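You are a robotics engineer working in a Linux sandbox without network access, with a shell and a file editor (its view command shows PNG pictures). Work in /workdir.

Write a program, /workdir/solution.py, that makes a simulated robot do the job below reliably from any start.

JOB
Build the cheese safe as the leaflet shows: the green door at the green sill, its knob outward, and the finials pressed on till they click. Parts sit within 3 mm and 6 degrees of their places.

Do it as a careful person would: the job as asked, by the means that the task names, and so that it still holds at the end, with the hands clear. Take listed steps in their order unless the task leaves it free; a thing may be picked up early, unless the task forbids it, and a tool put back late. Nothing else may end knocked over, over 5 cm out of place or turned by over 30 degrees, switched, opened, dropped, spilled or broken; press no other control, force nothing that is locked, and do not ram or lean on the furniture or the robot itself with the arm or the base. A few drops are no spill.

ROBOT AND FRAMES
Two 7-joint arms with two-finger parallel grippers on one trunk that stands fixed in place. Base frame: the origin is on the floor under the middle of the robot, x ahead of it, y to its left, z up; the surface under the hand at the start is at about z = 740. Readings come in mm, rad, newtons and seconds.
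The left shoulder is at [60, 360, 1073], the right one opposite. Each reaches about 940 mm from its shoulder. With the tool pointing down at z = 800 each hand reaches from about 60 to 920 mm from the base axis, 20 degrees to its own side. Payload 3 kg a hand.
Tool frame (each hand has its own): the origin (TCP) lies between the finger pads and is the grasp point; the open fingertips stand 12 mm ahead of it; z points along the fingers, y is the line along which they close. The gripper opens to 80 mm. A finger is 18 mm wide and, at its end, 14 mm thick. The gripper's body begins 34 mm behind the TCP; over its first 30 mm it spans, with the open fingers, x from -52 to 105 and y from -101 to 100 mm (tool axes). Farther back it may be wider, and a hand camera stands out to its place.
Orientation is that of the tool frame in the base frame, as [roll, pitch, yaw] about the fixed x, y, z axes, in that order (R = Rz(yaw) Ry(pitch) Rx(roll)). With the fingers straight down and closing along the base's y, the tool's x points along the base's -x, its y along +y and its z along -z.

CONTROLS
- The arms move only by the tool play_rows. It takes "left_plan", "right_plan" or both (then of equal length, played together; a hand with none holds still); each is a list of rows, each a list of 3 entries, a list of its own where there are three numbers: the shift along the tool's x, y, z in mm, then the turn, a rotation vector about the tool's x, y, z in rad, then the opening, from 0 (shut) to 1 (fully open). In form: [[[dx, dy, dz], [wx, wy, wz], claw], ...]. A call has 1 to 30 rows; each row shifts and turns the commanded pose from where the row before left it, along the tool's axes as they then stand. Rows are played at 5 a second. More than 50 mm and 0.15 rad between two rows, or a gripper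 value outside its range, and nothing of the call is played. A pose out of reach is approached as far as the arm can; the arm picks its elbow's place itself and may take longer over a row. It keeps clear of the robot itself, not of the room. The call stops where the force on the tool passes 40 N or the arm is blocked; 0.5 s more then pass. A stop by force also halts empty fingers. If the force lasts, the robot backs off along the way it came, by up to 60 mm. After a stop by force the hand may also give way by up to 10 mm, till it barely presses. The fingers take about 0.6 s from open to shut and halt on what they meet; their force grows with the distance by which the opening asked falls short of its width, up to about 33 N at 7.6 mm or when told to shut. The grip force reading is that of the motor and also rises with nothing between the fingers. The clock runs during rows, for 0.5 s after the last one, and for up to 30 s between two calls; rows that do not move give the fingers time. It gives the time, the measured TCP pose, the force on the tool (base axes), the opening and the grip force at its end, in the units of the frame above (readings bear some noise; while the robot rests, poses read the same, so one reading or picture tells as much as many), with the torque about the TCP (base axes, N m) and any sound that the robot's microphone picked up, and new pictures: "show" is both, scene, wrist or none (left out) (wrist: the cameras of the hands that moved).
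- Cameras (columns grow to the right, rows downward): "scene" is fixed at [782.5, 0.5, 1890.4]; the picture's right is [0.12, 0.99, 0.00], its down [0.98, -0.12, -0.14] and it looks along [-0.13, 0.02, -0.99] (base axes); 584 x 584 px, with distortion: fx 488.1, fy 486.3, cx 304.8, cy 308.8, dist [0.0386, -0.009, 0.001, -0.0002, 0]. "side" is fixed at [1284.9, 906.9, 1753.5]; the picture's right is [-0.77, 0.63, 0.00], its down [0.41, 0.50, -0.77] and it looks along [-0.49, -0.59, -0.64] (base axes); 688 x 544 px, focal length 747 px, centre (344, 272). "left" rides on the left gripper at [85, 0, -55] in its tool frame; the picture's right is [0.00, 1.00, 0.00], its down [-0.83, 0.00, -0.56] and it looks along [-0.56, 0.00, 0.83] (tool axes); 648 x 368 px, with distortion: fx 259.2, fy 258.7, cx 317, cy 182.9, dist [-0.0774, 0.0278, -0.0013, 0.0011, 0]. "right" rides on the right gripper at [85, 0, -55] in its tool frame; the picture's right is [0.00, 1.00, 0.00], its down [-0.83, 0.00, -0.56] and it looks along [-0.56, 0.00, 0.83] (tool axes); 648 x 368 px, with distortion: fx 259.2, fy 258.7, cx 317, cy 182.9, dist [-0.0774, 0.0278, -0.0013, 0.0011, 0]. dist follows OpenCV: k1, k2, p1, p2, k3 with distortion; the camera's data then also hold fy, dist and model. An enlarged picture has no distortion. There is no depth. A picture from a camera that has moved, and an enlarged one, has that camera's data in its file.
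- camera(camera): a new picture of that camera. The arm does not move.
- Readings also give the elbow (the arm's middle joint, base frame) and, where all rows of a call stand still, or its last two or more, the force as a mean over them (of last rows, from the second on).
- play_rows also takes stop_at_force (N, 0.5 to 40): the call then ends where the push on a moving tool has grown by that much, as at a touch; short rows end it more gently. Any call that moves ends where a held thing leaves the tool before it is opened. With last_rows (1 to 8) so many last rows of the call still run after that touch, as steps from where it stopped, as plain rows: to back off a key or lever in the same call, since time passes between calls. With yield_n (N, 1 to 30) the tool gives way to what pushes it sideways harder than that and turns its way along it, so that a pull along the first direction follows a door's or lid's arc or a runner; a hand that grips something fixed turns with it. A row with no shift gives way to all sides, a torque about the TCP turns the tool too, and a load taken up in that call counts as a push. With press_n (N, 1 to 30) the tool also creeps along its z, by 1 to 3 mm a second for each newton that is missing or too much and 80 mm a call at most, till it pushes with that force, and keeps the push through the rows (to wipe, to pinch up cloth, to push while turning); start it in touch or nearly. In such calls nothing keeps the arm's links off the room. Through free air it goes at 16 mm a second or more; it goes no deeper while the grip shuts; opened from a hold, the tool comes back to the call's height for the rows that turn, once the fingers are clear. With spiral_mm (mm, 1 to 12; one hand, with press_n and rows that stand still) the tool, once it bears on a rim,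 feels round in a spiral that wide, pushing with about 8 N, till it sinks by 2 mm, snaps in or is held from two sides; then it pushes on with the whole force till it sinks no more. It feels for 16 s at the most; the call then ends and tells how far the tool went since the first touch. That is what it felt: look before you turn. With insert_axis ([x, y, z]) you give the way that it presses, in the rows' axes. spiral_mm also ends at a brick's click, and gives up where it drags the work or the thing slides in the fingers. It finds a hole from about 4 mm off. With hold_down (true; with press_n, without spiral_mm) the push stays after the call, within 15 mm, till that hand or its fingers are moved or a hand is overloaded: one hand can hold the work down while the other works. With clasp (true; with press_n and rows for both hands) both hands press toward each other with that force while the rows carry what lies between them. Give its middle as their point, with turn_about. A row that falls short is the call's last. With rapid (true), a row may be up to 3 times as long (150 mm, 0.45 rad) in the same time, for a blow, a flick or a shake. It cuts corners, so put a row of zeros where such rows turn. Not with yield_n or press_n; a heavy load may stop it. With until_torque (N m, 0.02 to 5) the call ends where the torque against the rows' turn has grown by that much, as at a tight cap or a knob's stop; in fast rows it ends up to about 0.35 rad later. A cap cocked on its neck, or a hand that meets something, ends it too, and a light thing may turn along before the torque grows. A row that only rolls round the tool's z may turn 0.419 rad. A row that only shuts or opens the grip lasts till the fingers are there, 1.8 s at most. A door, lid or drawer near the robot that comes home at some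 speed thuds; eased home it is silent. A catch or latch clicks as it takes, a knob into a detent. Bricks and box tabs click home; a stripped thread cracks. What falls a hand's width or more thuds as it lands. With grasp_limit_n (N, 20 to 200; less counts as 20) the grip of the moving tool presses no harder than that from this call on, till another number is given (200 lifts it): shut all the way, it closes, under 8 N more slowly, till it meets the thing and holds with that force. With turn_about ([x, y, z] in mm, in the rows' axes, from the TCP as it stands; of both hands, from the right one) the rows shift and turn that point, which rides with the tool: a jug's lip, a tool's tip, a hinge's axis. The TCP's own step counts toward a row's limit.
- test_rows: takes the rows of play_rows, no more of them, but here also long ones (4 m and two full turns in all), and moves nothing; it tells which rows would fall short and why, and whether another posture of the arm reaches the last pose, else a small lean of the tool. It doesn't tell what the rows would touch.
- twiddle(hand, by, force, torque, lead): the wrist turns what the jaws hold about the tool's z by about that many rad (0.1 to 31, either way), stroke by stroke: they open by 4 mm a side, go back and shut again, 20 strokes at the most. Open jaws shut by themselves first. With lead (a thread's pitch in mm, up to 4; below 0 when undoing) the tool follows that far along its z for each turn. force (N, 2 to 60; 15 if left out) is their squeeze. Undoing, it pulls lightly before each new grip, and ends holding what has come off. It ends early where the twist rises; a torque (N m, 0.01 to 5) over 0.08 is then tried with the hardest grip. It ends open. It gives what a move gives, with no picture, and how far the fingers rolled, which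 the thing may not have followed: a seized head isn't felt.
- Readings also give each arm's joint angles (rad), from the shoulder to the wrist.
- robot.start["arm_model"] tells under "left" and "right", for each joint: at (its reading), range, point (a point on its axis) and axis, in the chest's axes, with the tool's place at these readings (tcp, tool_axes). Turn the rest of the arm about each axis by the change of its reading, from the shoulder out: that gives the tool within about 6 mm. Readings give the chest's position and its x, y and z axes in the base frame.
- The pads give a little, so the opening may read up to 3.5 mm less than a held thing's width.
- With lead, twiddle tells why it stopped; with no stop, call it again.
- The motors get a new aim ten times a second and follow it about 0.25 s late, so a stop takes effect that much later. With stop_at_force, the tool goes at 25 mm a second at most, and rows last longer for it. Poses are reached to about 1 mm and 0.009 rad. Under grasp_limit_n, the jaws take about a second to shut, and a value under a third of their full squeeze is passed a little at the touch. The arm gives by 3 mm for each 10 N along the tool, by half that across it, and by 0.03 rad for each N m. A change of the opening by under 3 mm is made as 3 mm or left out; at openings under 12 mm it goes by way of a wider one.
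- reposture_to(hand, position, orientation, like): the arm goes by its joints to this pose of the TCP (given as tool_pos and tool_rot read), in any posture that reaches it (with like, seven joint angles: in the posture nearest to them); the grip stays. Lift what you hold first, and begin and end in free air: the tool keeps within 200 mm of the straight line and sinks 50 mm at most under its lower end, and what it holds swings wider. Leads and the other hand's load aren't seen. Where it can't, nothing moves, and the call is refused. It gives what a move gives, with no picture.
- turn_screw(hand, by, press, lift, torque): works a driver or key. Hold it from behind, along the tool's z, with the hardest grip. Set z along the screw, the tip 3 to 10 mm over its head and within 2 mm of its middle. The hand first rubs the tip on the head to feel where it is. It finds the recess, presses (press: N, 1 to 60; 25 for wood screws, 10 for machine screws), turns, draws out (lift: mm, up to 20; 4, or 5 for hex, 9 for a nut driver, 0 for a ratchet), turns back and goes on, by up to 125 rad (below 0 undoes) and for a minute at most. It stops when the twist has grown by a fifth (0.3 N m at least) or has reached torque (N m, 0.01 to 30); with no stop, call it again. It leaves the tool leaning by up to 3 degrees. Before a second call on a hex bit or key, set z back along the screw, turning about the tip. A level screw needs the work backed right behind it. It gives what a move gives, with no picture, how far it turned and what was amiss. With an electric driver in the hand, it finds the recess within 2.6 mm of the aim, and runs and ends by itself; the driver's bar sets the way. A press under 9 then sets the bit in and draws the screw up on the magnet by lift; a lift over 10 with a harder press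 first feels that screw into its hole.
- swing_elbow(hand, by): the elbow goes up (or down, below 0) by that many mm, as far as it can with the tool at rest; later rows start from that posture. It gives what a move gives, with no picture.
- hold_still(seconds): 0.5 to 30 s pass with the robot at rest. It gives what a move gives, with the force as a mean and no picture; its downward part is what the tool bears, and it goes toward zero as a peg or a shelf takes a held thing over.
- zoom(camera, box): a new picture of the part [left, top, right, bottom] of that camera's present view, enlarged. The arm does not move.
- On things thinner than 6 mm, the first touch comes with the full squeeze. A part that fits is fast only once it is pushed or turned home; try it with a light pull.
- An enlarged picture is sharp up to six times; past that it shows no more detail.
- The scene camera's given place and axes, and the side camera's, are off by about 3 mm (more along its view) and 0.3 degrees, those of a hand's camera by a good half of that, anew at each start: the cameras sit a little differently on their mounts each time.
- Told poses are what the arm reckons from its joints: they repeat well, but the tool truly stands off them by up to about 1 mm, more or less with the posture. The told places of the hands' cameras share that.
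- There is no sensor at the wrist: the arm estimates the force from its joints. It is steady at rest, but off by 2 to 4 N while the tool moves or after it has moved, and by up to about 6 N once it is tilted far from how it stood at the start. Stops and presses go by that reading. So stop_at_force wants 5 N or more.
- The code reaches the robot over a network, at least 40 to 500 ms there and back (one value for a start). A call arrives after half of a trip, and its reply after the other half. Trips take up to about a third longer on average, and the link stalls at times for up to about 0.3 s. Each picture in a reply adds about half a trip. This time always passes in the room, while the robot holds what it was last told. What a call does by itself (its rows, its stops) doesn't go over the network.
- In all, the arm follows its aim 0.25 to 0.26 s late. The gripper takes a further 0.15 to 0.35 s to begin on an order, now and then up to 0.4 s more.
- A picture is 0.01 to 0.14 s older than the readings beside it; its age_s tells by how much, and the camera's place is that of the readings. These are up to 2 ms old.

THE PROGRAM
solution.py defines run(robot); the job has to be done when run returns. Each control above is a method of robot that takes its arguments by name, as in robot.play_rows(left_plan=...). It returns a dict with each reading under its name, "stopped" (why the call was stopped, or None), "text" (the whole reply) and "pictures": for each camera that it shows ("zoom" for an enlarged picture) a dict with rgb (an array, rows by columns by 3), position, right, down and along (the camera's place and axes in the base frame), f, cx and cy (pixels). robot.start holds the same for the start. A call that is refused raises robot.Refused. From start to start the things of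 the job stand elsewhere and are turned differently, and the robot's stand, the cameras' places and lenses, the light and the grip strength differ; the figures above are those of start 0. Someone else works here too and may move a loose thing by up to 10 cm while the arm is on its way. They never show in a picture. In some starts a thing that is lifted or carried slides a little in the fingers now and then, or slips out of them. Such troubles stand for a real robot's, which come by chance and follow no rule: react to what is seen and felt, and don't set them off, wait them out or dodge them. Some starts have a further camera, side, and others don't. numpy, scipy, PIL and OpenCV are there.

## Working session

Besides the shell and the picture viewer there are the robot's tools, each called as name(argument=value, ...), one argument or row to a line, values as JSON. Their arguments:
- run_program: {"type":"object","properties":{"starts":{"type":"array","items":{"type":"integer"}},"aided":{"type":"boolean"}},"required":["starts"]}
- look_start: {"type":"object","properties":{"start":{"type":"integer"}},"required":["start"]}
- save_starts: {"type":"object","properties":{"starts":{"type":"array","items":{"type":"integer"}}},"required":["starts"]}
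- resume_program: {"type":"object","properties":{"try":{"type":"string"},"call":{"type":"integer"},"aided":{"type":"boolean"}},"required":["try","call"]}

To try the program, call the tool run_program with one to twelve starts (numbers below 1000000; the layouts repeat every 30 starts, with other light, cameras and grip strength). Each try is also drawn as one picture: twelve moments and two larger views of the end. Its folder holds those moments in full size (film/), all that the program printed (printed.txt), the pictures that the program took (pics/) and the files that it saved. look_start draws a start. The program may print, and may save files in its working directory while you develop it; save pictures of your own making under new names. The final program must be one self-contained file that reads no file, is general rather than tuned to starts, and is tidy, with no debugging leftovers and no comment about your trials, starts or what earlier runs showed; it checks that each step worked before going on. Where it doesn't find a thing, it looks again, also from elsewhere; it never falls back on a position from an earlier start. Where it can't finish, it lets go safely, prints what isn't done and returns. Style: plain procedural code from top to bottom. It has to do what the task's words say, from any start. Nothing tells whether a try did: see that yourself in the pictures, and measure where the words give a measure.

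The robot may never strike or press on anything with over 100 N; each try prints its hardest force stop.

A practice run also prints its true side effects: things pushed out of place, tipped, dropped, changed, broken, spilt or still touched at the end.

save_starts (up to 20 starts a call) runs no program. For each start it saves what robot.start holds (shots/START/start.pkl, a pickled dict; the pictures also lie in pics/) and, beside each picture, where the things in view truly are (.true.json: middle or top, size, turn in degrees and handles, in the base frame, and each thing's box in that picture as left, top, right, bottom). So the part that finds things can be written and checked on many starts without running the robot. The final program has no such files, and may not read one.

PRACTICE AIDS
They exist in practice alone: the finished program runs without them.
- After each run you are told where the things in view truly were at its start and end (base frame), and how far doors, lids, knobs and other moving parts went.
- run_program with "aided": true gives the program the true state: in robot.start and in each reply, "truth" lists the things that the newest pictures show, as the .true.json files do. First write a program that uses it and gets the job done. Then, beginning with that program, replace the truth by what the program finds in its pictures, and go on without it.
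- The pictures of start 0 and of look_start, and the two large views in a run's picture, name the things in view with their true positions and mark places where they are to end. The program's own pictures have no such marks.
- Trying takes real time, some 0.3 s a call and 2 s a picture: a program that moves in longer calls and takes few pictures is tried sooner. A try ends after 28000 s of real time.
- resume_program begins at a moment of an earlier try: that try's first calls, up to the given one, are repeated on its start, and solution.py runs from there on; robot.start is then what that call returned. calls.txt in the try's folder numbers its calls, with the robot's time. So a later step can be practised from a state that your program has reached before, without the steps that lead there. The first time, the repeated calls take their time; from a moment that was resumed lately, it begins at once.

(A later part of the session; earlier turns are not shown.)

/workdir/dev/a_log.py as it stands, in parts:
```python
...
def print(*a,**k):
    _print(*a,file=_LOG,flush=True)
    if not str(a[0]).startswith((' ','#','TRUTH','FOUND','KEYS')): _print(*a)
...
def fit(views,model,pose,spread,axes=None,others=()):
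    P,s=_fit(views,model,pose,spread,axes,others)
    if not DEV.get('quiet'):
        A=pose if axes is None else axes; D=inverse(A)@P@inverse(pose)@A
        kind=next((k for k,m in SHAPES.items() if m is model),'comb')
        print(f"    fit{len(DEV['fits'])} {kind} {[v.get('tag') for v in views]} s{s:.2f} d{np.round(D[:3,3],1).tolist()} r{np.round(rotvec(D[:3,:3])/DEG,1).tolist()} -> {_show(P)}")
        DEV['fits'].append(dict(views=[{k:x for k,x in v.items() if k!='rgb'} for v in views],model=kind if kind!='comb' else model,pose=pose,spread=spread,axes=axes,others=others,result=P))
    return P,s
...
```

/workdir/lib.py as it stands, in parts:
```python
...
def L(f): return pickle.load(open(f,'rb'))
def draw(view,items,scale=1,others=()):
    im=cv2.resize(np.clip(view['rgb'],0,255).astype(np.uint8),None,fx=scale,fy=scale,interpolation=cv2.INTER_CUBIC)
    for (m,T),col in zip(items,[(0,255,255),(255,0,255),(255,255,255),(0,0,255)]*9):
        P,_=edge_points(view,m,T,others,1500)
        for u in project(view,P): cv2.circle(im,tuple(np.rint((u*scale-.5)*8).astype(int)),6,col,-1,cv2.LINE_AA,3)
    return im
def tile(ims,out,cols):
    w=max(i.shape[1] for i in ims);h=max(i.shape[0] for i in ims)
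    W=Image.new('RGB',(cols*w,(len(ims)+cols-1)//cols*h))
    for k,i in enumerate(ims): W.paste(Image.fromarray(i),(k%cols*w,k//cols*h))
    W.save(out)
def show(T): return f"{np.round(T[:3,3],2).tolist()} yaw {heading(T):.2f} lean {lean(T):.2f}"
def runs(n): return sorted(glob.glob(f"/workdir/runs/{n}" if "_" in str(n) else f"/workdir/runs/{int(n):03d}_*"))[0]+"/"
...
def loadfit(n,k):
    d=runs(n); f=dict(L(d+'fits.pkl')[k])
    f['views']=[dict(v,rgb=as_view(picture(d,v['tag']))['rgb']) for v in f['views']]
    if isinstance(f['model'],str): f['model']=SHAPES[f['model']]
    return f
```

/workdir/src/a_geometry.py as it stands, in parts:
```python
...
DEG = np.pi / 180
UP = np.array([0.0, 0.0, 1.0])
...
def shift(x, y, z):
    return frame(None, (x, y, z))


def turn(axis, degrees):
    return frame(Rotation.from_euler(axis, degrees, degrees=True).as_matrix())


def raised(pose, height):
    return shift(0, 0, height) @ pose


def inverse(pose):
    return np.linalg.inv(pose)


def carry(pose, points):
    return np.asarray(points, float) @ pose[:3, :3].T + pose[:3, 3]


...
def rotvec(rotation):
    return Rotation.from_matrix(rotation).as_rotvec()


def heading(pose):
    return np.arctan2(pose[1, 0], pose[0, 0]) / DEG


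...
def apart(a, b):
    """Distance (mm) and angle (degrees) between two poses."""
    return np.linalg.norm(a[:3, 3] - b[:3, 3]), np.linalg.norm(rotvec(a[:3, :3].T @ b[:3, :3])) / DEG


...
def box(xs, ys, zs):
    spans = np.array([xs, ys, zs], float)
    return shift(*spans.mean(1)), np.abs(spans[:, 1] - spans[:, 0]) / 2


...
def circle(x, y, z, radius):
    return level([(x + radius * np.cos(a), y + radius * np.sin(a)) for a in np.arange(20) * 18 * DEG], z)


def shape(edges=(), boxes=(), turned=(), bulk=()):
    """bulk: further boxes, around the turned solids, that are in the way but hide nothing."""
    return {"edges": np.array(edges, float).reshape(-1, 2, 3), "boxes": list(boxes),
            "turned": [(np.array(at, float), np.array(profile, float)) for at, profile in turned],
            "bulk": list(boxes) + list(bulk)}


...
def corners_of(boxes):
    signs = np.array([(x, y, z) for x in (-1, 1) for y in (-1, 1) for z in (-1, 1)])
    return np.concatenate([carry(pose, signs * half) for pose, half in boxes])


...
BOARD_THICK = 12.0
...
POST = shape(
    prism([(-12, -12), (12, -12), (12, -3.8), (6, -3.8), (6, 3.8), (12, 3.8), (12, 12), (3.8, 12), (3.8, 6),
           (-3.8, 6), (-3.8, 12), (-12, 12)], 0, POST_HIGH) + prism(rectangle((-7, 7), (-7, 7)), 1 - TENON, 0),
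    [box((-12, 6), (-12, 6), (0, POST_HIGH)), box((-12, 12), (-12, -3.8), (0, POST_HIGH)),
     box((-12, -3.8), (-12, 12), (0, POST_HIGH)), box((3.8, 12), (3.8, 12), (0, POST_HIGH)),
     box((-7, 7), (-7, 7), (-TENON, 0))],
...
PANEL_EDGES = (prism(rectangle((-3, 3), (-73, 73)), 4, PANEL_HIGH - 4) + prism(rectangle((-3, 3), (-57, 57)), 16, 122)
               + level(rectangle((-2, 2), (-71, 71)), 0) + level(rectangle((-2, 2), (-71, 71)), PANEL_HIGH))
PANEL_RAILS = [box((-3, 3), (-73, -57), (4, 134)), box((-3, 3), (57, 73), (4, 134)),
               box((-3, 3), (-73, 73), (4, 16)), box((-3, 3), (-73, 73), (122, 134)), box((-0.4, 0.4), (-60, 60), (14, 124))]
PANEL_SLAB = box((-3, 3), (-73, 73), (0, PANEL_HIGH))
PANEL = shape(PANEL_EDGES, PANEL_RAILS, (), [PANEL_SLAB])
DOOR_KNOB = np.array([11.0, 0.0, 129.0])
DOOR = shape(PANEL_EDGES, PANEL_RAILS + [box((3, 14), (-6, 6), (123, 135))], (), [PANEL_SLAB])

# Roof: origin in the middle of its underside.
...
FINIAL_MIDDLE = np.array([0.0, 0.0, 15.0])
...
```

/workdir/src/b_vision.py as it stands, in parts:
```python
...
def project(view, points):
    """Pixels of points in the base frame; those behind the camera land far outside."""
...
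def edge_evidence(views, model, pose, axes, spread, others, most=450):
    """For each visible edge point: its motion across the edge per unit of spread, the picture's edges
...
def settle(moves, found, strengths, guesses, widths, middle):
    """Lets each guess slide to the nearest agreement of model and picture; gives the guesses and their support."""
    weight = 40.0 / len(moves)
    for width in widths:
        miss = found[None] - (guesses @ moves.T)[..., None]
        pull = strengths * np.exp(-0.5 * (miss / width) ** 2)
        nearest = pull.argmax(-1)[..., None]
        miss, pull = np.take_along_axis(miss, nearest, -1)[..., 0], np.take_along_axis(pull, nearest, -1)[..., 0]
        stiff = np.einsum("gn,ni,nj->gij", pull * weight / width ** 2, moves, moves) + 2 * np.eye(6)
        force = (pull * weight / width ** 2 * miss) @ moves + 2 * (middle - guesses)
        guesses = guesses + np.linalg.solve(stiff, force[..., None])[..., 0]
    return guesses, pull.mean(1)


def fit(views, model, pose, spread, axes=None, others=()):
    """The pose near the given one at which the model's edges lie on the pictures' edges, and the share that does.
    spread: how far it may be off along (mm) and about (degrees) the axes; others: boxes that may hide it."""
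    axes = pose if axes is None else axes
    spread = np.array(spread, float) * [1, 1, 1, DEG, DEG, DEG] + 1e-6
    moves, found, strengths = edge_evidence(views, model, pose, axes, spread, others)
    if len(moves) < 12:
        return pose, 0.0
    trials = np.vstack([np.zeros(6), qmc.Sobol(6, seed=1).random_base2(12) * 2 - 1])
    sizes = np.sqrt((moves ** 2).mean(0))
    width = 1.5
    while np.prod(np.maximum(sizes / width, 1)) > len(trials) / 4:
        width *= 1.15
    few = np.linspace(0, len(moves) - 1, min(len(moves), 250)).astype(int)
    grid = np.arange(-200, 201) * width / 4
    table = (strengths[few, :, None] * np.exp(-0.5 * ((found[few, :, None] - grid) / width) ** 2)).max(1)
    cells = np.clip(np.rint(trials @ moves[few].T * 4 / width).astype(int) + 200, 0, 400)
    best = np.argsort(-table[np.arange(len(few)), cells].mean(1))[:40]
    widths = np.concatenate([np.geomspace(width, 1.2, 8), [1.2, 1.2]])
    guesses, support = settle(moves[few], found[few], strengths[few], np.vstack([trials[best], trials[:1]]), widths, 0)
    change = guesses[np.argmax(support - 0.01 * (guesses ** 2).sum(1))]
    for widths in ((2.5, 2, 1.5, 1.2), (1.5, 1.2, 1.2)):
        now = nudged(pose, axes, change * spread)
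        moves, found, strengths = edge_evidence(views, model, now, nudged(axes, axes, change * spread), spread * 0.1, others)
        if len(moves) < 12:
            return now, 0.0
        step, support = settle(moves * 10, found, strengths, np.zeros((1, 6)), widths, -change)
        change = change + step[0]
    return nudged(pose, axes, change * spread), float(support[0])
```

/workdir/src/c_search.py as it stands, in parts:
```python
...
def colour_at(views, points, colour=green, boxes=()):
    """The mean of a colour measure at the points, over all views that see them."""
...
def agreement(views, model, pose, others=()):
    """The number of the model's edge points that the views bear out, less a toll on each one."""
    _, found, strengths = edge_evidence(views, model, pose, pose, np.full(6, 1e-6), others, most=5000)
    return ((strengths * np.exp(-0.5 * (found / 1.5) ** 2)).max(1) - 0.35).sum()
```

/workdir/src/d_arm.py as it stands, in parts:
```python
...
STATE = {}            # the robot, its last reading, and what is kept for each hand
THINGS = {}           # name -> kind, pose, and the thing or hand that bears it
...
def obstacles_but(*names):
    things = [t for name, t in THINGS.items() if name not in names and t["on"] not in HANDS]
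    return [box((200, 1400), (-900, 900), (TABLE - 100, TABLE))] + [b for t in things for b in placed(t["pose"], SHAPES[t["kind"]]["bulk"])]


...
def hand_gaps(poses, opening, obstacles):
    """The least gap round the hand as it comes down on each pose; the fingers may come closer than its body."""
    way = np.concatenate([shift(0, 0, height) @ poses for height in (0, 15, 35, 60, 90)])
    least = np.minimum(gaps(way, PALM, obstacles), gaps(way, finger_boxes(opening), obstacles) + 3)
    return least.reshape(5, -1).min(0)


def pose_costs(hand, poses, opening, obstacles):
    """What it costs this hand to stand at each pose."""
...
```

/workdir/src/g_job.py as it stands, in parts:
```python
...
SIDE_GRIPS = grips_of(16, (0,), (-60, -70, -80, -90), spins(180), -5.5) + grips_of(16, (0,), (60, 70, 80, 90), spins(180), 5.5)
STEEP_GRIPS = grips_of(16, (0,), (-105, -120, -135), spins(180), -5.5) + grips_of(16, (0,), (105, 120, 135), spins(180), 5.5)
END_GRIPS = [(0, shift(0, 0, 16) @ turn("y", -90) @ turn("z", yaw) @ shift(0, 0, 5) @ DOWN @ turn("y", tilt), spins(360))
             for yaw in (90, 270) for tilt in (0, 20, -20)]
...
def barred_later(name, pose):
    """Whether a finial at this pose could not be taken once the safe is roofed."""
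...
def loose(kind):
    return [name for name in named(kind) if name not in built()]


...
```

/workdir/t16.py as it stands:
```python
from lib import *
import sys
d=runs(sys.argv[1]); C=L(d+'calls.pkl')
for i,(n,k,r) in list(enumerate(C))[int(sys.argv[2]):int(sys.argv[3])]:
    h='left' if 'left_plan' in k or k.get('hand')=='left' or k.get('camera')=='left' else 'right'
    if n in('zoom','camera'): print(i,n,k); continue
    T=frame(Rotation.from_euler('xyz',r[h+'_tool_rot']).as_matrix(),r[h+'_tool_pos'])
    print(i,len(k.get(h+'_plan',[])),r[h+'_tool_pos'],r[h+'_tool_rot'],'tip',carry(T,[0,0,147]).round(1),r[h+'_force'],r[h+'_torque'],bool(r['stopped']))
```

```bash
cd /workdir; python t16.py 018_start6 19 27; echo; python t16.py 018_start18 56 64; echo;  python t16.py 018_start18 140 150; grep -n "finial" runs/018_start3/log.txt | cut -c1-200 | head -40
```

```text
19 7 [698.9, 83.3, 792.4] [-3.142, -0.002, 3.084] tip [698.6  83.4 645.4] [0.3, 0.9, -1.4] [-0.03, 0.15, 0.11] False
20 8 [698.5, 83.7, 776.3] [-3.142, -0.002, 3.086] tip [698.2  83.8 629.3] [-2.0, 1.2, 0.0] [-0.04, -0.06, 0.23] True
21 5 [699.6, 82.4, 776.2] [3.142, 0.0, 3.086] tip [699.6  82.3 629.2] [-5.3, 2.5, 14.1] [0.01, 0.21, 0.29] False
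22 21 [604.7, 75.7, 776.2] [3.142, 0.005, 3.135] tip [605.4  75.6 629.2] [5.8, -0.4, 14.1] [0.52, 0.28, -0.02] False
23 4 [600.0, 76.1, 793.0] [3.142, 0.003, -3.14] tip [600.4  76.  646. ] [1.6, -0.4, 0.3] [0.08, 0.32, -0.06] False
24 5 [600.3, 76.6, 962.9] [3.142, 0.003, -3.14] tip [600.7  76.5 815.9] [0.0, 0.4, -0.1] [0.08, 0.1, 0.07] False
25 zoom {'camera': 'left', 'box': [140, 0, 499, 221]}
26 4 [600.4, 76.7, 1070.3] [3.142, 0.003, -3.14] tip [600.8  76.6 923.3] [-1.1, -0.2, -0.4] [0.01, 0.08, 0.07] False

56 11 [742.8, 204.9, 794.3] [3.14, 0.002, 1.435] tip [743.  204.6 647.3] [1.3, -0.9, -0.9] [0.08, 0.09, 0.28] False
57 zoom {'camera': 'left', 'box': [243, 154, 381, 274]}
58 3 [742.1, 205.7, 784.6] [3.14, 0.001, 1.443] tip [742.3 205.5 637.6] [-0.3, -0.4, -0.7] [0.02, -0.29, -0.08] False
59 8 [742.1, 205.6, 756.8] [3.14, 0.001, 1.443] tip [742.3 205.4 609.8] [0.6, -0.7, 0.8] [0.08, -0.11, 0.08] False
60 2 [741.9, 205.6, 756.6] [3.14, 0.001, 1.443] tip [742.1 205.4 609.6] [0.7, -0.5, 0.9] [0.14, -0.1, 0.15] True
61 6 [742.6, 205.3, 781.7] [-3.141, 0.001, 1.443] tip [742.5 205.2 634.7] [-0.8, -0.1, -1.4] [-0.06, -0.29, 0.06] False
62 6 [742.3, 206.1, 1000.4] [-3.141, 0.001, 1.443] tip [742.2 206.  853.4] [-0.4, -0.2, 1.8] [0.0, -0.21, 0.09] False
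63 15 [627.2, 537.6, 1000.2] [-3.138, -0.002, 1.571] tip [626.7 537.9 853.2] [-0.3, 0.3, 0.8] [-0.1, -0.34, 0.14] False

140 7 [687.6, 3.5, 958.9] [3.14, 0.002, -1.534] tip [687.4   3.8 811.9] [0.7, -0.8, 0.3] [-0.03, -0.08, 0.04] False
141 zoom {'camera': 'right', 'box': [245, 46, 390, 368]}
142 5 [689.3, 3.0, 925.1] [3.138, 0.018, -1.534] tip [688.7   5.6 778.1] [-1.4, -0.7, 13.5] [-0.15, -0.18, -0.36] False
143 2 [689.3, 3.0, 925.1] [3.14, 0.018, -1.534] tip [689.    5.6 778.1] [-1.5, -0.5, 13.5] [-0.15, -0.18, -0.37] False
144 camera {'camera': 'scene'}
145 camera {'camera': 'side'}
146 camera {'camera': 'left'}
147 camera {'camera': 'right'}
10:FOUND floor [709.3, 44.0, 763.0] y95.9 l0.0; roof [640.6, 304.6, 760.4] y-0.0 l0.0; rack [670.4, -245.6, 739.7] y-0.1 l0.0; board [671.2, 304.3, 738.1] y-0.4 l0.0; leaflet [408.0, 346.1, 741.7] y-0
15:    finial_in [10, 11] [777.0, 225.0, 763.0] ([780.4, 222.9, 762.0], [0.93, -0.37, -0.0], 0.64)
76:      true#206 finial [778, 220, 764] -112 t90; finial [782, 379, 764] 139 t90
80:    finial_in [36, 37] [779.0, 223.0, 762.0] ([779.1, 219.9, 762.3], [0.93, -0.37, 0.0], 0.64)
81:    finial_in [38, 39] [789.0, 381.0, 763.0] ([783.5, 378.8, 761.8], [-0.66, -0.75, -0.01], 0.61)
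82:    finial_in [40, 41] [789.0, 276.0, 763.0] ([789.0, 274.5, 766.5], [-0.01, 0.0, 1.0], 0.64)
83:    finial_in [42, 43] [789.0, 336.0, 763.0] ([789.5, 334.8, 766.7], [-0.01, 0.0, 1.0], 0.51)
84:#235 t483 plan finial 3: left c1.0 to 1 tilt 0/0 yaw -60/-58 q[0.1, 0.3, 0.1, 1.6, -0.0, 1.2, -0.9] w24
85:    fit35 finial [44] s0.76 d[-0.5, 0.2, 0.9] r[-0.0, -0.0, -0.0] -> [788.6, 274.6, 750.9] y-0.0 l0.0
86:    fit36 finial [46] s0.75 d[0.0, 0.5, -1.2] r[-0.1, 0.4, 0.0] -> [721.6, 117.7, 946.6] y-58.0 l0.3
93:#257 t521 plan finial 4: left c1.0 to 2 tilt 0/0 yaw -60/-59 q[0.0, 0.3, 0.0, 1.6, -0.0, 1.2, -1.0] w24
94:    fit38 finial [47] s0.75 d[-0.9, -0.1, 1.3] r[-0.0, -0.0, 0.0] -> [788.6, 334.7, 751.0] y0.0 l0.0
95:    fit39 finial [49] s0.72 d[0.3, 0.6, -1.4] r[-0.1, 0.2, 0.0] -> [560.6, 114.4, 947.8] y-58.3 l0.4
105:#289 t581 plan finial 2: left c5.8 to None tilt 10/80 yaw -131/-89 q[0.0, 0.3, -0.0, 1.7, -0.2, 1.0, -2.2] w24
106:    fit41 finial [50] s0.66 d[-0.0, -0.0, 1.4] r[0.0, -0.0, -0.1] -> [794.4, 391.1, 763.1] y48.5 l90.0
107:    fit42 finial [51] s0.62 d[-1.0, 0.9, -2.0] r[-0.1, 0.1, -0.1] -> [666.2, 119.9, 946.8] y-88.3 l0.4
109:    finial_in [52, 53] [665.0, 118.0, 931.0] ([665.5, 119.3, 931.0], [-0.0, -0.0, 1.0], 0.57)
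110:#311 t623 plan finial 2: left c1.0 to 3 tilt 0/0 yaw 30/31 q[0.2, 0.3, 0.2, 1.6, -0.1, 1.2, 0.9] w24
111:    fit43 finial [54] s0.78 d[-0.2, -0.4, -0.9] r[-0.0, -0.0, 0.0] -> [665.3, 118.9, 915.1] y0.0 l0.0
112:      true#320 finial [565, -47, 999] 108
113:    fit44 finial [56] s0.77 d[0.3, -0.2, 1.3] r[0.2, 0.2, 0.0] -> [565.0, -47.5, 944.9] y31.7 l0.2
115:      true#325 finial [560, 113, 933] 92
119:TROUBLE there is no way to take the next finial
120:TRUTH at trouble floor [642, 35, 752] -178; post [565, -48, 842] 2; post [724, -43, 842] 92; post [560, 113, 842] -88; post [720, 118, 842] -178; door [641, 121, 833] -178; panel [722, 38, 833] 91
```

```bash
cd /workdir; cat > t17.py <<'E'
from lib import *
import sys
n=sys.argv[1]; F=L(runs(n)+'fits.pkl')
for k in map(int,sys.argv[2:]):
    f=loadfit(n,k); A=f['axes']
    for sp in (f['spread'],(6,1.5,20,1,8,1)):
        t=time.time(); P,s=fit(f['views'],f['model'],f['pose'],sp,A,f['others']); D=inverse(A)@P@inverse(f['pose'])@A
        print(k,sp,round(s,2),D[:3,3].round(1),(rotvec(D[:3,:3])/DEG).round(1),round(time.time()-t,2))
E
python t17.py 018_start18 9 12 15 18; python t17.py 018_start6 7;  python t16.py 018_start18 134 141; python t16.py 018_start6 80 89; grep -h "fit.* \(post\|panel\|door\|roof\|finial\) " runs/018_start[35]/log.txt | awk '{print $2,$4,$5,$6,$7,$8,$9,$10}' | tr '\n' ';'
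```

```text
9 (2.5, 1.5, 4, 1, 3, 1) 0.73 [-0.9  0.2  1.3] [-0.6 -0.1 -0.2] 0.06
9 (6, 1.5, 20, 1, 8, 1) 0.73 [-1.1  0.2  1.4] [-0.6 -0.  -0.2] 0.05
12 (2.5, 1.5, 4, 1, 3, 1) 0.82 [-0.3  0.4  0. ] [0.2 0.4 0.1] 0.06
12 (6, 1.5, 20, 1, 8, 1) 0.82 [-0.4  0.4  0. ] [0.2 0.4 0.1] 0.07
15 (2.5, 1.5, 4, 1, 3, 1) 0.64 [-0.3  0.1 -0.6] [-0.3  0.6  0. ] 0.06
15 (6, 1.5, 20, 1, 8, 1) 0.64 [-0.6  0.2 -0.4] [-0.3  0.8  0. ] 0.07
18 (2.5, 1.5, 4, 1, 3, 1) 0.51 [-0.5  0.7  1. ] [ 0.5  0.6 -0. ] 0.04
18 (6, 1.5, 20, 1, 8, 1) 0.57 [-0.7  0.6 13.5] [ 0.4  0.9 -0.1] 0.04
7 (2.5, 1.5, 4, 1, 3, 1) 0.51 [1.9 0.8 0.3] [0.2 0.3 0.1] 0.07
7 (6, 1.5, 20, 1, 8, 1) 0.48 [-1.6  1.1  2.4] [ 0.5 -0.6  0.3] 0.07
134 3 [724.1, -95.1, 956.6] [3.14, 0.002, -1.568] tip [723.9 -94.8 809.6] [-1.6, 0.2, 2.2] [-0.18, -0.29, 0.06] False
135 15 [724.6, -94.4, 900.6] [3.14, 0.002, -1.568] tip [724.4 -94.1 753.6] [-0.3, -0.6, 0.0] [-0.04, -0.25, -0.02] False
136 2 [724.6, -94.4, 900.7] [3.14, 0.002, -1.568] tip [724.4 -94.1 753.7] [-0.2, -0.6, 0.0] [-0.04, -0.26, -0.02] False
137 6 [724.5, -94.6, 925.3] [3.14, 0.002, -1.568] tip [724.3 -94.3 778.3] [0.1, -0.2, 0.1] [-0.16, -0.21, -0.11] False
138 5 [724.8, -95.0, 1093.9] [3.14, 0.002, -1.568] tip [724.6 -94.7 946.9] [0.0, 1.7, -0.6] [-0.21, -0.09, -0.15] False
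139 15 [687.8, 3.9, 1093.5] [3.138, 0.002, -1.534] tip [687.3   4.2 946.5] [0.2, 1.3, 0.0] [-0.3, -0.18, -0.05] False
140 7 [687.6, 3.5, 958.9] [3.14, 0.002, -1.534] tip [687.4   3.8 811.9] [0.7, -0.8, 0.3] [-0.03, -0.08, 0.04] False
80 zoom {'camera': 'left', 'box': [264, 84, 372, 267]}
81 3 [584.2, -93.9, 955.4] [-3.141, 0.002, 0.007] tip [583.9 -93.8 808.4] [-0.4, -0.8, -1.3] [0.09, 0.1, 0.15] False
82 15 [583.6, -94.3, 900.4] [-3.141, 0.002, 0.007] tip [583.3 -94.2 753.4] [-1.0, 0.0, -0.9] [0.16, 0.06, 0.21] False
83 2 [583.6, -94.3, 900.6] [-3.141, 0.002, 0.007] tip [583.3 -94.2 753.6] [-0.3, -0.2, -0.7] [0.21, 0.11, 0.14] False
84 6 [583.4, -93.7, 925.1] [-3.141, 0.002, 0.007] tip [583.1 -93.6 778.1] [-0.2, -1.5, -3.0] [0.15, 0.08, -0.11] False
85 5 [583.8, -93.7, 1095.4] [-3.141, 0.002, 0.007] tip [583.5 -93.6 948.4] [0.1, -0.6, -2.3] [0.13, 0.15, 0.11] False
86 15 [649.1, 88.3, 1094.9] [-3.138, 0.007, 1.143] tip [648.2  87.6 947.9] [-0.2, -0.3, -2.2] [0.07, -0.13, -0.03] True
87 camera {'camera': 'scene'}
88 camera {'camera': 'side'}
post s0.59 d[-0.5, -0.1, 0.4] r[0.0, 0.0, 0.9];post s0.76 d[0.3, 1.2, 0.1] r[0.4, 0.5, 0.0];post s0.60 d[-0.2, -0.3, 0.5] r[0.0, -0.0, 0.7];post s0.61 d[-0.1, 0.0, 1.3] r[-0.1, 1.1, -0.3];post s0.63 d[-1.4, -0.4, 0.8] r[0.4, -0.5, 0.1];post s0.62 d[0.5, -0.0, -0.7] r[-0.0, -0.0, -0.1];post s0.66 d[-0.9, 0.8, -0.6] r[-0.2, 0.0, 0.1];post s0.67 d[-0.5, 1.0, 0.4] r[-0.0, -0.0, -0.1];post s0.57 d[-2.6, 0.0, 1.3] r[-0.1, 0.0, 0.5];panel s0.53 d[-0.6, -0.1, -0.1] r[-0.0, -0.0, -0.1];panel s0.60 d[1.6, 0.8, -0.8] r[0.1, 1.6, 0.2];panel s0.55 d[-0.8, -0.2, 1.0] r[-0.0, -0.0, -0.1];panel s0.75 d[0.1, -0.3, -0.7] r[0.1, -0.3, -0.0];panel s0.77 d[0.4, 0.2, -0.0] r[0.0, 0.2, 0.0];panel s0.48 d[-1.0, -0.0, -0.0] r[-0.0, -0.0, -0.1];panel s0.69 d[1.3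, 0.9, -0.7] r[-0.0, 1.6, -0.0];door s0.54 d[-1.1, 0.3, -1.1] r[0.0, 0.0, 0.2];door s0.74 d[1.5, 0.8, -1.4] r[-0.1, 0.2, -0.1];roof s0.65 d[-0.4, 0.1, 1.4] r[0.0, -0.0, -0.0];roof s0.39 d[1.8, -0.6, 3.2] r[-0.4, 0.1, -0.4];finial s0.76 d[-0.5, 0.2, 0.9] r[-0.0, -0.0, -0.0];finial s0.75 d[0.0, 0.5, -1.2] r[-0.1, 0.4, 0.0];finial s0.75 d[-0.9, -0.1, 1.3] r[-0.0, -0.0, 0.0];finial s0.72 d[0.3, 0.6, -1.4] r[-0.1, 0.2, 0.0];finial s0.66 d[-0.0, -0.0, 1.4] r[0.0, -0.0, -0.1];finial s0.62 d[-1.0, 0.9, -2.0] r[-0.1, 0.1, -0.1];finial s0.78 d[-0.2, -0.4, -0.9] r[-0.0, -0.0, 0.0];finial s0.77 d[0.3, -0.2, 1.3] r[0.2, 0.2, 0.0];post s0.45 d[-1.2, -3.8, -1.3] r[-0.0, 0.0, -0.9];post s0.58 d[-0.1, -0.0, 0.9] r[0.1, -0.3, 0.1];post s0.60 d[-0.1, -0.0, -0.2] r[-0.1, 1.0, 0.1];post s0.55 d[1.3, 0.6, -1.0] r[-0.0, -0.0, -1.5];post s0.81 d[0.6, 0.5, -0.5] r[-0.0, 0.2, 0.1];post s0.81 d[0.2, -0.3, -0.1] r[-0.0, 0.1, 0.0];post s0.62 d[0.0, -0.5, 0.0] r[0.0, -0.0, 0.7];post s0.75 d[0.7, 0.1, -0.2] r[0.2, 0.8, 0.1];post s0.74 d[0.1, 0.1, -0.3] r[0.1, -0.8, 0.0];post s0.59 d[-0.7, -1.0, 0.5] r[0.0, -0.0, 0.5];post s0.83 d[-0.8, 0.3, -0.6] r[0.1, -0.2, 0.3];panel s0.76 d[-0.4, -0.3, 1.2] r[-0.0, -0.0, 0.2];panel s0.79 d[0.2, -0.1, -0.4] r[0.1, -0.0, -0.2];panel s0.56 d[-1.7, -0.5, 1.2] r[0.0, -0.0, -0.2];panel s0.78 d[0.7, -0.4, -0.9] r[0.1, -0.5, 0.1];panel s0.59 d[-1.6, -0.3, 1.5] r[0.0, -0.0, -0.2];panel s0.70 d[0.9, 0.3, 1.1] r[0.1, 0.9, 0.1];door s0.58 d[-1.6, -0.4, 1.0] r[0.0, -0.0, -0.2];door s0.74 d[0.2, 0.5, 0.4] r[-0.0, 1.7, 0.2];roof s0.65 d[-0.8, -0.6, 0.5] r[0.0, 0.0, -0.2];roof s0.50 d[-0.6, 0.1, 3.8] r[0.2, -0.1, 0.4];finial s0.76 d[0.1, -0.6, -1.5] r[-0.0, 0.0, 0.0];finial s0.57 d[-0.6, 1.0, 1.9] r[0.4, -0.5, -0.2];finial s0.75 d[0.1, 0.2, -1.8] r[0.0, 0.0, -0.0];finial s0.67 d[-1.1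, 0.3, 2.4] r[-0.0, 0.3, 0.0];finial s0.74 d[-0.0, -0.6, -1.3] r[0.0, 0.0, 0.0];finial s0.67 d[-0.6, 1.2, 0.9] r[0.0, 0.5, -0.0];finial s0.67 d[0.1, 0.2, -1.4] r[0.0, 0.0, 0.1];finial s0.66 d[-0.0, 1.0, 2.0] r[-0.1, 0.4, -0.5];finial s0.75 d[-0.8, 1.2, 0.1] r[-0.0, -0.0, -0.0];finial s0.69 d[-0.1, -0.1, -0.1] r[-0.0, 0.2, 0.0];
```

```bash
cd /workdir; cat > t18.py <<'E'
from lib import *
f=loadfit('018_start18',18); A=f['axes']
P,s=fit(f['views'],f['model'],f['pose'],(6,1.5,20,1,8,1),A,f['others'])
g=loadfit('018_start18',12)
tile([draw(f['views'][0],[(POST,P)]),draw(f['views'][0],[(POST,f['result'])]),draw(g['views'][0],[(POST,g['result'])])],'pics/a.png',3)
E
python t18.py
```

```text
(no output)
```

View /workdir/pics/a.png

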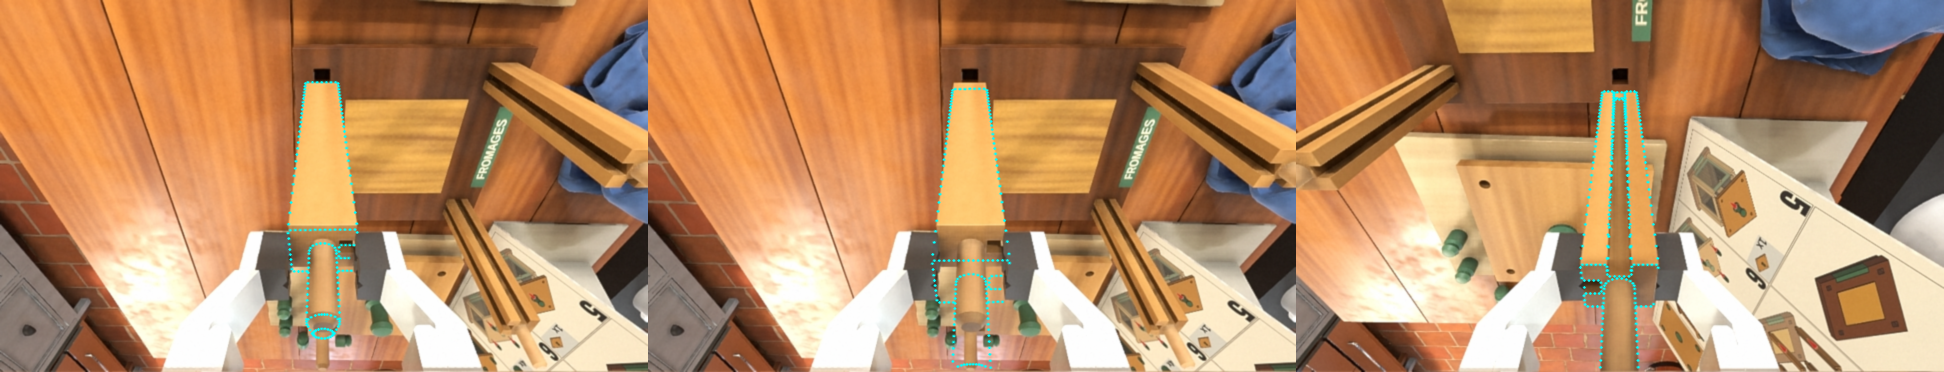

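```bash
cd /workdir; cat > t19.py <<'E'
from lib import *
import lib,sys
T,arm=L(runs(sys.argv[1])+'things.pkl'); THINGS.update(T); STATE['arm']=arm
for n in loose('finial'):
    print(n,show(THINGS[n]['pose']),THINGS[n]['pose'][:3,2].round(2))
    obst=obstacles_but(n)
    for label,G,th in (('side',SIDE_GRIPS,38),('steep',STEEP_GRIPS,36),('end',END_GRIPS,45)):
        P=np.concatenate([THINGS[n]['pose']@t@g for c,g,t in G])
        print(label,hand_gaps(P,th,obst).round(1),pose_costs('left',P,th,obst).round(1))
    board = THINGS["board"]["pose"]
    side = np.sign(carry(inverse(board), THINGS["floor"]["pose"][:3, 3])[1])
    spots = [carry(board, (x, -side * 180, 0)) for x in (10, 90)] + [carry(board, (118, -side * y, BOARD_THICK)) for y in (0, 70)]
    rests=[shift(0, 0, 12) @ turn("z", yaw) @ turn("y", 90) @ shift(*-FINIAL_MIDDLE) for yaw in range(0, 360, 45)]
    for s in spots: print(s.round(),[int(barred_later(n,shift(*s)@r)) for r in rests])
E
python t19.py 018_start3
```

```text
finial 1 [763.7, 225.95, 761.84] yaw 0.00 lean 90.00 [ 0.93 -0.37  0.  ]
side [-97.2  -0.4 -98.   -7.5 -82.1 -18.2 -71.3 -19.   -0.4 -97.2  -7.5 -98.
 -18.2 -82.1 -19.  -71.3] [inf inf inf inf inf inf inf inf inf inf inf inf inf inf inf inf]
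steep [ -90.1  -19.   -97.2  -15.1 -111.3   -9.1  -19.   -90.1  -15.1  -97.2
  -25.5 -111.3] [inf inf inf inf inf inf inf inf inf inf inf inf]
end [-15.8   2.1 -29.    7.7 -29.    5.4] [inf inf inf inf inf 0.8]
[682. 484. 738.] [0, 0, 1, 1, 1, 1, 1, 0]
[762. 484. 738.] [1, 1, 1, 1, 1, 0, 0, 0]
[789. 304. 750.] [1, 1, 1, 0, 0, 1, 1, 1]
[790. 374. 750.] [1, 1, 1, 0, 0, 0, 1, 1]
```

```bash
cd /workdir; cat > t20.py <<'E'
from lib import *
import lib,sys,collections
rng=np.random.default_rng(0)
def measures(views,model,P,axes,others):
    moves,found,strengths=edge_evidence(views,model,P,axes,np.array([.3,.3,.3,0,0,0]),others)
    if len(moves)<12: return [0]*5
    pull=(strengths*np.exp(-0.5*(found/1.2)**2)).max(1); m=moves[:,:3]
    w1=np.abs(m)/np.abs(m).sum(0); w2=m**2/(m**2).sum(0)
    # generalized eigenvalue: weakest direction
    A=(m*pull[:,None]).T@m; B=m.T@m
    ev=np.linalg.eigvals(np.linalg.solve(B+1e-3*np.trace(B)*np.eye(3),A+0.6e-3*np.trace(B)*np.eye(3))).real
    return [pull.mean(),(pull@w1).min(),(pull@w2).min(),(pull@w2).mean(),ev.min()]
res=collections.defaultdict(list)
for n in ['018_start3','018_start5','018_start18','018_start6','016_start5','014_start3','014_start5']:
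    try: F=L(runs(n)+'fits.pkl')
    except: continue
    for k in range(2,len(F)):
        if (n,k) in (('018_start6',3),('018_start6',8),('018_start18',18)): tag='bad'
        else: tag='true'
        try: f=loadfit(n,k)
        except Exception as e: continue
        kind=F[k]['model'] if isinstance(F[k]['model'],str) else 'safe'
        inhand=f['axes'] is not None and f['axes'][2,2]<0.5
        key=kind+('_hand' if inhand else '')
        A=f['pose'] if f['axes'] is None else f['axes']
        m=measures(f['views'],f['model'],f['result'],A,f['others'])
        res[key,tag].append(m)
        if tag=='bad': print(n,k,np.round(m,2)); continue
        for _ in range(3):
            if inhand: d=UP*rng.uniform(8,18)
            else: a=rng.choice([0,90,180,270,rng.uniform(0,360)])+heading(f['pose']); d=turn('z',a)[:3,0]*rng.uniform(12,70)
            P,s=fit(f['views'],f['model'],shift(*d)@f['pose'],f['spread'],shift(*d)@A,f['others'])
            if apart(P,f['result'])[0]>4: res[key,'false'].append(measures(f['views'],f['model'],P,A,f['others']))
for key in sorted({k[0] for k in res}):
    t=np.array(res[key,'true']); fa=np.array(res[key,'false'])
    print(key,len(t),len(fa)); print('   true min',t.min(0).round(2),'p20',np.percentile(t,20,0).round(2),' false max',fa.max(0).round(2),'p90',np.percentile(fa,90,0).round(2))
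E
time python t20.py
```

```text
018_start18 18 [0.51 0.23 0.23 0.34 0.22]
018_start6 3 [0.46 0.4  0.4  0.44 0.4 ]
018_start6 8 [0.34 0.33 0.34 0.37 0.31]
door 3 9
   true min [0.54 0.41 0.34 0.44 0.35] p20 [0.55 0.43 0.36 0.45 0.37]  false max [0.52 0.32 0.3  0.38 0.32] p90 [0.47 0.19 0.15 0.3  0.15]
door_hand 3 9
   true min [0.74 0.65 0.57 0.63 0.57] p20 [0.74 0.68 0.62 0.7  0.61]  false max [0.67 0.5  0.44 0.55 0.42] p90 [0.66 0.49 0.43 0.54 0.41]
finial 12 36
   true min [0.64 0.57 0.54 0.61 0.54] p20 [0.66 0.62 0.61 0.67 0.58]  false max [0.43 0.26 0.2  0.38 0.2 ] p90 [0.18 0.15 0.14 0.17 0.13]
finial_hand 12 36
   true min [0.57 0.54 0.51 0.57 0.45] p20 [0.65 0.61 0.59 0.66 0.51]  false max [0.43 0.39 0.39 0.43 0.37] p90 [0.35 0.33 0.3  0.35 0.28]
panel 10 30
   true min [0.48 0.37 0.21 0.41 0.15] p20 [0.54 0.46 0.38 0.48 0.38]  false max [0.69 0.37 0.4  0.56 0.24] p90 [0.53 0.28 0.31 0.47 0.22]
panel_hand 11 31
   true min [0.6  0.47 0.42 0.51 0.35] p20 [0.7  0.64 0.51 0.64 0.49]  false max [0.71 0.49 0.48 0.6  0.47] p90 [0.66 0.42 0.38 0.47 0.34]
post 26 78
   true min [0.43 0.25 0.21 0.31 0.22] p20 [0.53 0.46 0.44 0.51 0.41]  false max [0.81 0.81 0.81 0.81 0.6 ] p90 [0.35 0.25 0.24 0.3  0.21]
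post_hand 37 108
   true min [0.51 0.49 0.5  0.6  0.36] p20 [0.61 0.57 0.56 0.68 0.5 ]  false max [0.7  0.42 0.4  0.46 0.37] p90 [0.67 0.38 0.37 0.44 0.33]
roof 3 9
   true min [0.64 0.59 0.59 0.65 0.56] p20 [0.64 0.59 0.59 0.66 0.56]  false max [0.35 0.13 0.13 0.39 0.13] p90 [0.34 0.12 0.12 0.38 0.11]
roof_hand 3 9
   true min [0.39 0.31 0.23 0.36 0.21] p20 [0.43 0.37 0.31 0.41 0.25]  false max [0.25 0.22 0.19 0.23 0.14] p90 [0.24 0.22 0.19 0.23 0.13]
safe 68 203
   true min [0.39 0.35 0.32 0.37 0.27] p20 [0.53 0.47 0.43 0.51 0.37]  false max [0.59 0.58 0.57 0.58 0.37] p90 [0.37 0.28 0.26 0.36 0.24]
real	0m51.688s
user	1m30.935s
sys	0m1.202s
```

```bash
cd /workdir; cat > t18.py <<'E'
from lib import *
ims=[]
for k in (3,8):
    f=loadfit('018_start6',k); ims.append(draw(f['views'][0],[(f['model'],f['result'])]))
tile(ims,'pics/a.png',2)
E
python t18.py
```

```text
(no output)
```

View /workdir/pics/a.png

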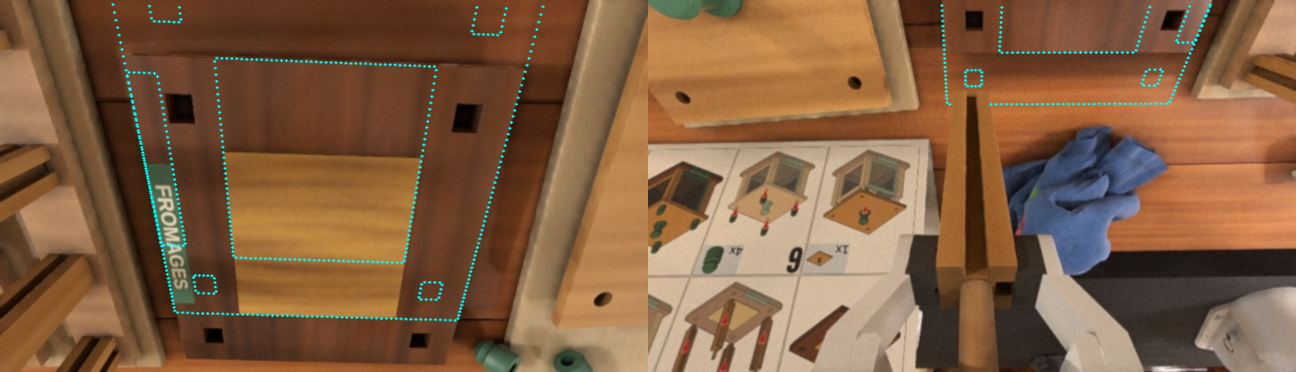

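```bash
cd /workdir; cp -r src src_v3; python - <<'E'
p='src/b_vision.py'; s=open(p).read()
s=s.replace('''gives the guesses and their support."""''','''gives the guesses and, for a shift
    along each axis, the share of the edges that would tell of it and that the pictures bear out."""''')
s=s.replace('''    return guesses, pull.mean(1)
''','''    return guesses, pull @ (np.abs(moves[:, :3]) / np.abs(moves[:, :3]).sum(0))
''')
s=s.replace('''    change = guesses[np.argmax(support - 0.01 * (guesses ** 2).sum(1))]''','''    change = guesses[np.argmax(support.mean(1) - 0.01 * (guesses ** 2).sum(1))]''')
s=s.replace("float(support[0])","float(support.min())")
s=s.replace("and the share that does.","and how well they do (0 to 1).")
s+='''

def best_fit(views, model, starts, spread, axes=None, others=()):
    """The best of the fits from several poses; the first has a small lead. Given axes ride along with the thing."""
    fits = [fit(views, model, start, spread, None if axes is None else start @ inverse(starts[0]) @ axes, others) for start in starts]
    return fits[np.argmax([support + 0.03 * (k == 0) for k, (_, support) in enumerate(fits)])]
'''
open(p,'w').write(s)
E
cat > t21.py <<'E'
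from lib import *
import collections
res=collections.defaultdict(list)
for n in ['018_start3','018_start5','018_start18','018_start6','016_start5','014_start3','014_start5']:
    F=L(runs(n)+'fits.pkl')
    for k in range(len(F)):
        f=loadfit(n,k); kind=F[k]['model'] if isinstance(F[k]['model'],str) else 'safe' if k>1 else 'calib'
        A=f['axes']; inhand=A is not None and A[2,2]<0.5
        if inhand:
            starts=[raised(A@turn('y',t)@inverse(A)@f['pose'],-d) for d in (0,7,14,21) for t in (0,-8,8)]
            sp=np.array(f['spread'],float); sp[2]=4.5; sp[4]=max(sp[4],4.5)
            P,s=best_fit(f['views'],f['model'],starts,sp,A,f['others'])
            if apart(P,f['result'])[0]>1.5 or apart(P,f['result'])[1]>2.5: print(n,k,kind,round(s,2),(P[:3,3]-f['result'][:3,3]).round(1),round(apart(P,f['result'])[1],1))
        else:
            P,s=fit(f['views'],f['model'],f['pose'],f['spread'],A,f['others'])
            if apart(P,f['result'])[0]>1.2: print(n,k,kind,'stand',round(s,2),(P[:3,3]-f['result'][:3,3]).round(1))
            if kind=='door':
                Q,s2=fit(f['views'],f['model'],f['pose']@turn('z',180),f['spread'],A,f['others']); print('door',round(s,2),round(s2,2),round(agreement(f['views'],DOOR,P,f['others'])),round(agreement(f['views'],DOOR,Q,f['others'])),[round(colour_at(f['views'],carry(P,[(x*e,y,135) for x in (7,9,11) for y in (-2,0,2)])),2) for e in (1,-1)])
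        res[kind+'_hand'*int(inhand)].append(round(s,2))
for k,v in res.items(): print(k,sorted(v)[:6],np.median(v))
E
python t21.py
```

```text
018_start3 13 post 0.6 [ 3.8 -1.2  0.4] 1.5
018_start3 19 panel 0.49 [-0.4  5.7  1.5] 3.7
018_start3 27 panel 0.67 [ 0.1 -1.9 -0.7] 0.7
door 0.54 0.54 54 54 [np.float64(0.0), np.float64(0.0)]
018_start3 34 roof 0.47 [-1.6  0.6  0.1] 0.4
018_start5 2 post stand 0.46 [2.8 0.3 1.5]
018_start5 3 post 0.55 [-1.9  0.   0.1] 0.7
018_start5 26 panel stand 0.46 [0.  2.9 1.4]
018_start5 27 panel 0.66 [0.2 2.9 1. ] 1.1
018_start5 29 door stand 0.42 [0.  2.8 1.6]
door 0.42 0.42 72 72 [np.float64(0.0), np.float64(0.0)]
018_start5 30 door 0.72 [0.1 3.6 1. ] 1.3
018_start18 18 post 0.66 [  0.2  -1.5 -14.1] 0.6
016_start5 2 post stand 0.48 [2.4 0.1 0.9]
014_start3 15 post stand 0.5 [-3.3  0.4  2.3]
014_start5 19 panel 0.7 [0.1 3.2 1.1] 1.2
014_start5 21 panel 0.68 [0.2 3.4 1.4] 1.3
014_start5 29 door stand 0.46 [0.1 2.8 1.7]
door 0.46 0.46 68 68 [np.float64(0.0), np.float64(0.0)]
014_start5 30 door 0.7 [0.1 2.6 0.8] 1.0
calib [0.57, 0.69, 0.69, 0.69, 0.7, 0.7] 0.71
safe [0.33, 0.35, 0.37, 0.39, 0.39, 0.41] 0.52
post [0.43, 0.44, 0.46, 0.46, 0.47, 0.47] 0.5
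post_hand [0.47, 0.49, 0.51, 0.54, 0.55, 0.56] 0.68
panel [0.37, 0.45, 0.45, 0.46, 0.46, 0.5] 0.48
panel_hand [0.49, 0.63, 0.64, 0.65, 0.66, 0.67] 0.67
door [0.42, 0.46, 0.54] 0.46
door_hand [0.64, 0.7, 0.72] 0.7
roof [0.59, 0.59, 0.59] 0.59
roof_hand [0.47, 0.51, 0.51] 0.51
finial [0.57, 0.61, 0.61, 0.63, 0.67, 0.7] 0.71
finial_hand [0.54, 0.59, 0.6, 0.64, 0.65, 0.66] 0.66
```

```bash
cd /workdir; cat > t18.py <<'E'
from lib import *
ims=[]
for k in (27,29,30):
    f=loadfit('018_start5',k); A=f['axes']
    P,s=fit(f['views'],f['model'],f['pose'],(3,1.5,4.5,1,4.5,1) if k!=29 else f['spread'],A,f['others'])
    v=f['views'][0]; pts=project(v,carry(P,corners_of(PANEL['bulk']))); x0=int(max(pts[:,0].min()-50,0)); x1=int(pts[:,0].max()+50)
    ims+= [draw(v,[(f['model'],Q)],2)[:,2*x0:2*x1] for Q in (f['result'],P)]
tile(ims,'pics/a.png',6)
E
python t18.py
```

```text
(no output)
```

View /workdir/pics/a.png

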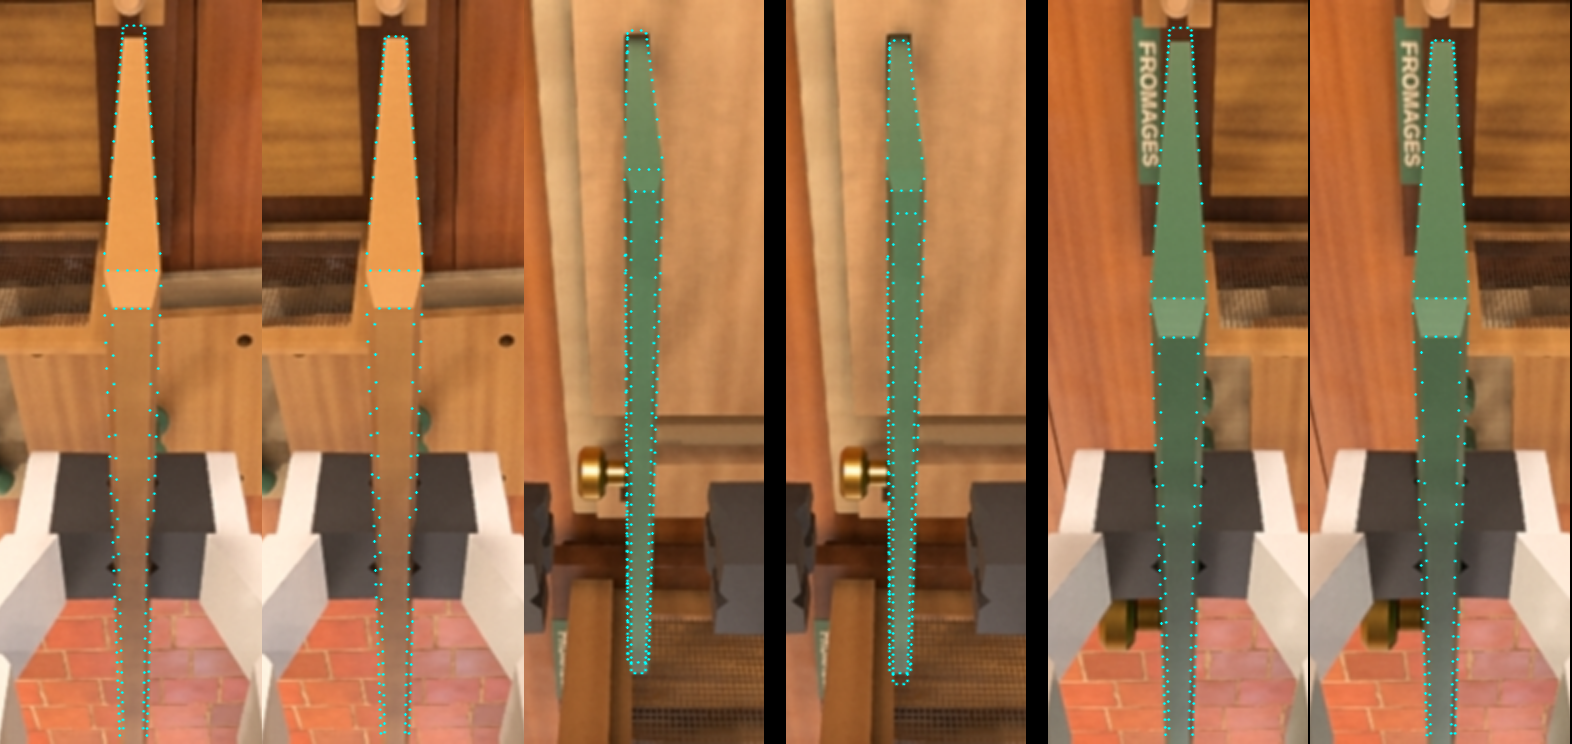

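```bash
cd /workdir; python - <<'E'
p='src/a_geometry.py'; s=open(p).read()
s=s.replace('''DOOR_KNOB = np.array([11.0, 0.0, 129.0])
DOOR = shape(PANEL_EDGES, PANEL_RAILS + [box((3, 14), (-6, 6), (123, 135))], (), [PANEL_SLAB])
''','''KNOB_EDGES = [carry(shift(0, 0, 129) @ turn("y", 90), e) for e in circle(0, 0, 9.3, 5.7) + circle(0, 0, 14.5, 5.7)]
KNOB_EDGES += [np.array([(x0, side * y, 129), (x1, side * y, 129)]) for side in (-1, 1) for x0, x1, y in ((3, 9, 2.5), (10, 14, 6))]
DOOR = shape(PANEL_EDGES + KNOB_EDGES, PANEL_RAILS + [box((10, 14), (-4, 4), (125, 133))], (), [PANEL_SLAB, box((3, 15), (-6, 6), (123, 135))])
''')
open(p,'w').write(s)
E
cat > t18.py <<'E'
from lib import *
ims=[]
for n in ['018_start3','018_start5','014_start3','014_start5','013_start1','013_start4']:
  F=L(runs(n)+'fits.pkl')
  for k in range(len(F)):
    if F[k]['model']=='door' and F[k]['axes'][2,2]>.5:
        f=loadfit(n,k); A=f['axes']; v=f['views'][0]; out=[]
        for yaw in (0,180):
            P,s=fit(f['views'],DOOR,f['pose']@turn('z',yaw),(6,6,1.5,0,0,3),A,f['others']); out+=[round(s,2),round(agreement([v],DOOR,P,f['others']))]
            if yaw==0:
                out+=[[round(agreement([v],shape(KNOB_EDGES,DOOR['boxes']),P@turn('z',a),f['others']),1) for a in (0,180)]]
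                c=project(v,carry(P,[8,0,129]))*4; ims.append(draw(v,[(DOOR,P)],4)[int(c[1])-100:int(c[1])+100,int(c[0])-120:int(c[0])+120])
        print(n,k,out)
tile(ims,'pics/a.png',6)
E
python t18.py
```

```text
018_start3 29 [0.47, 55, [np.float64(7.3), np.float64(-5.4)], 0.46, 40]
018_start5 29 [0.42, 77, [np.float64(11.1), np.float64(-12.0)], 0.31, 64]
014_start5 29 [0.47, 66, [np.float64(12.1), np.float64(-10.7)], 0.28, 44]
013_start1 23 [0.48, 92, [np.float64(12.0), np.float64(-11.9)], 0.27, 68]
013_start4 23 [0.33, 58, [np.float64(5.3), np.float64(-8.6)], 0.35, 44]
```

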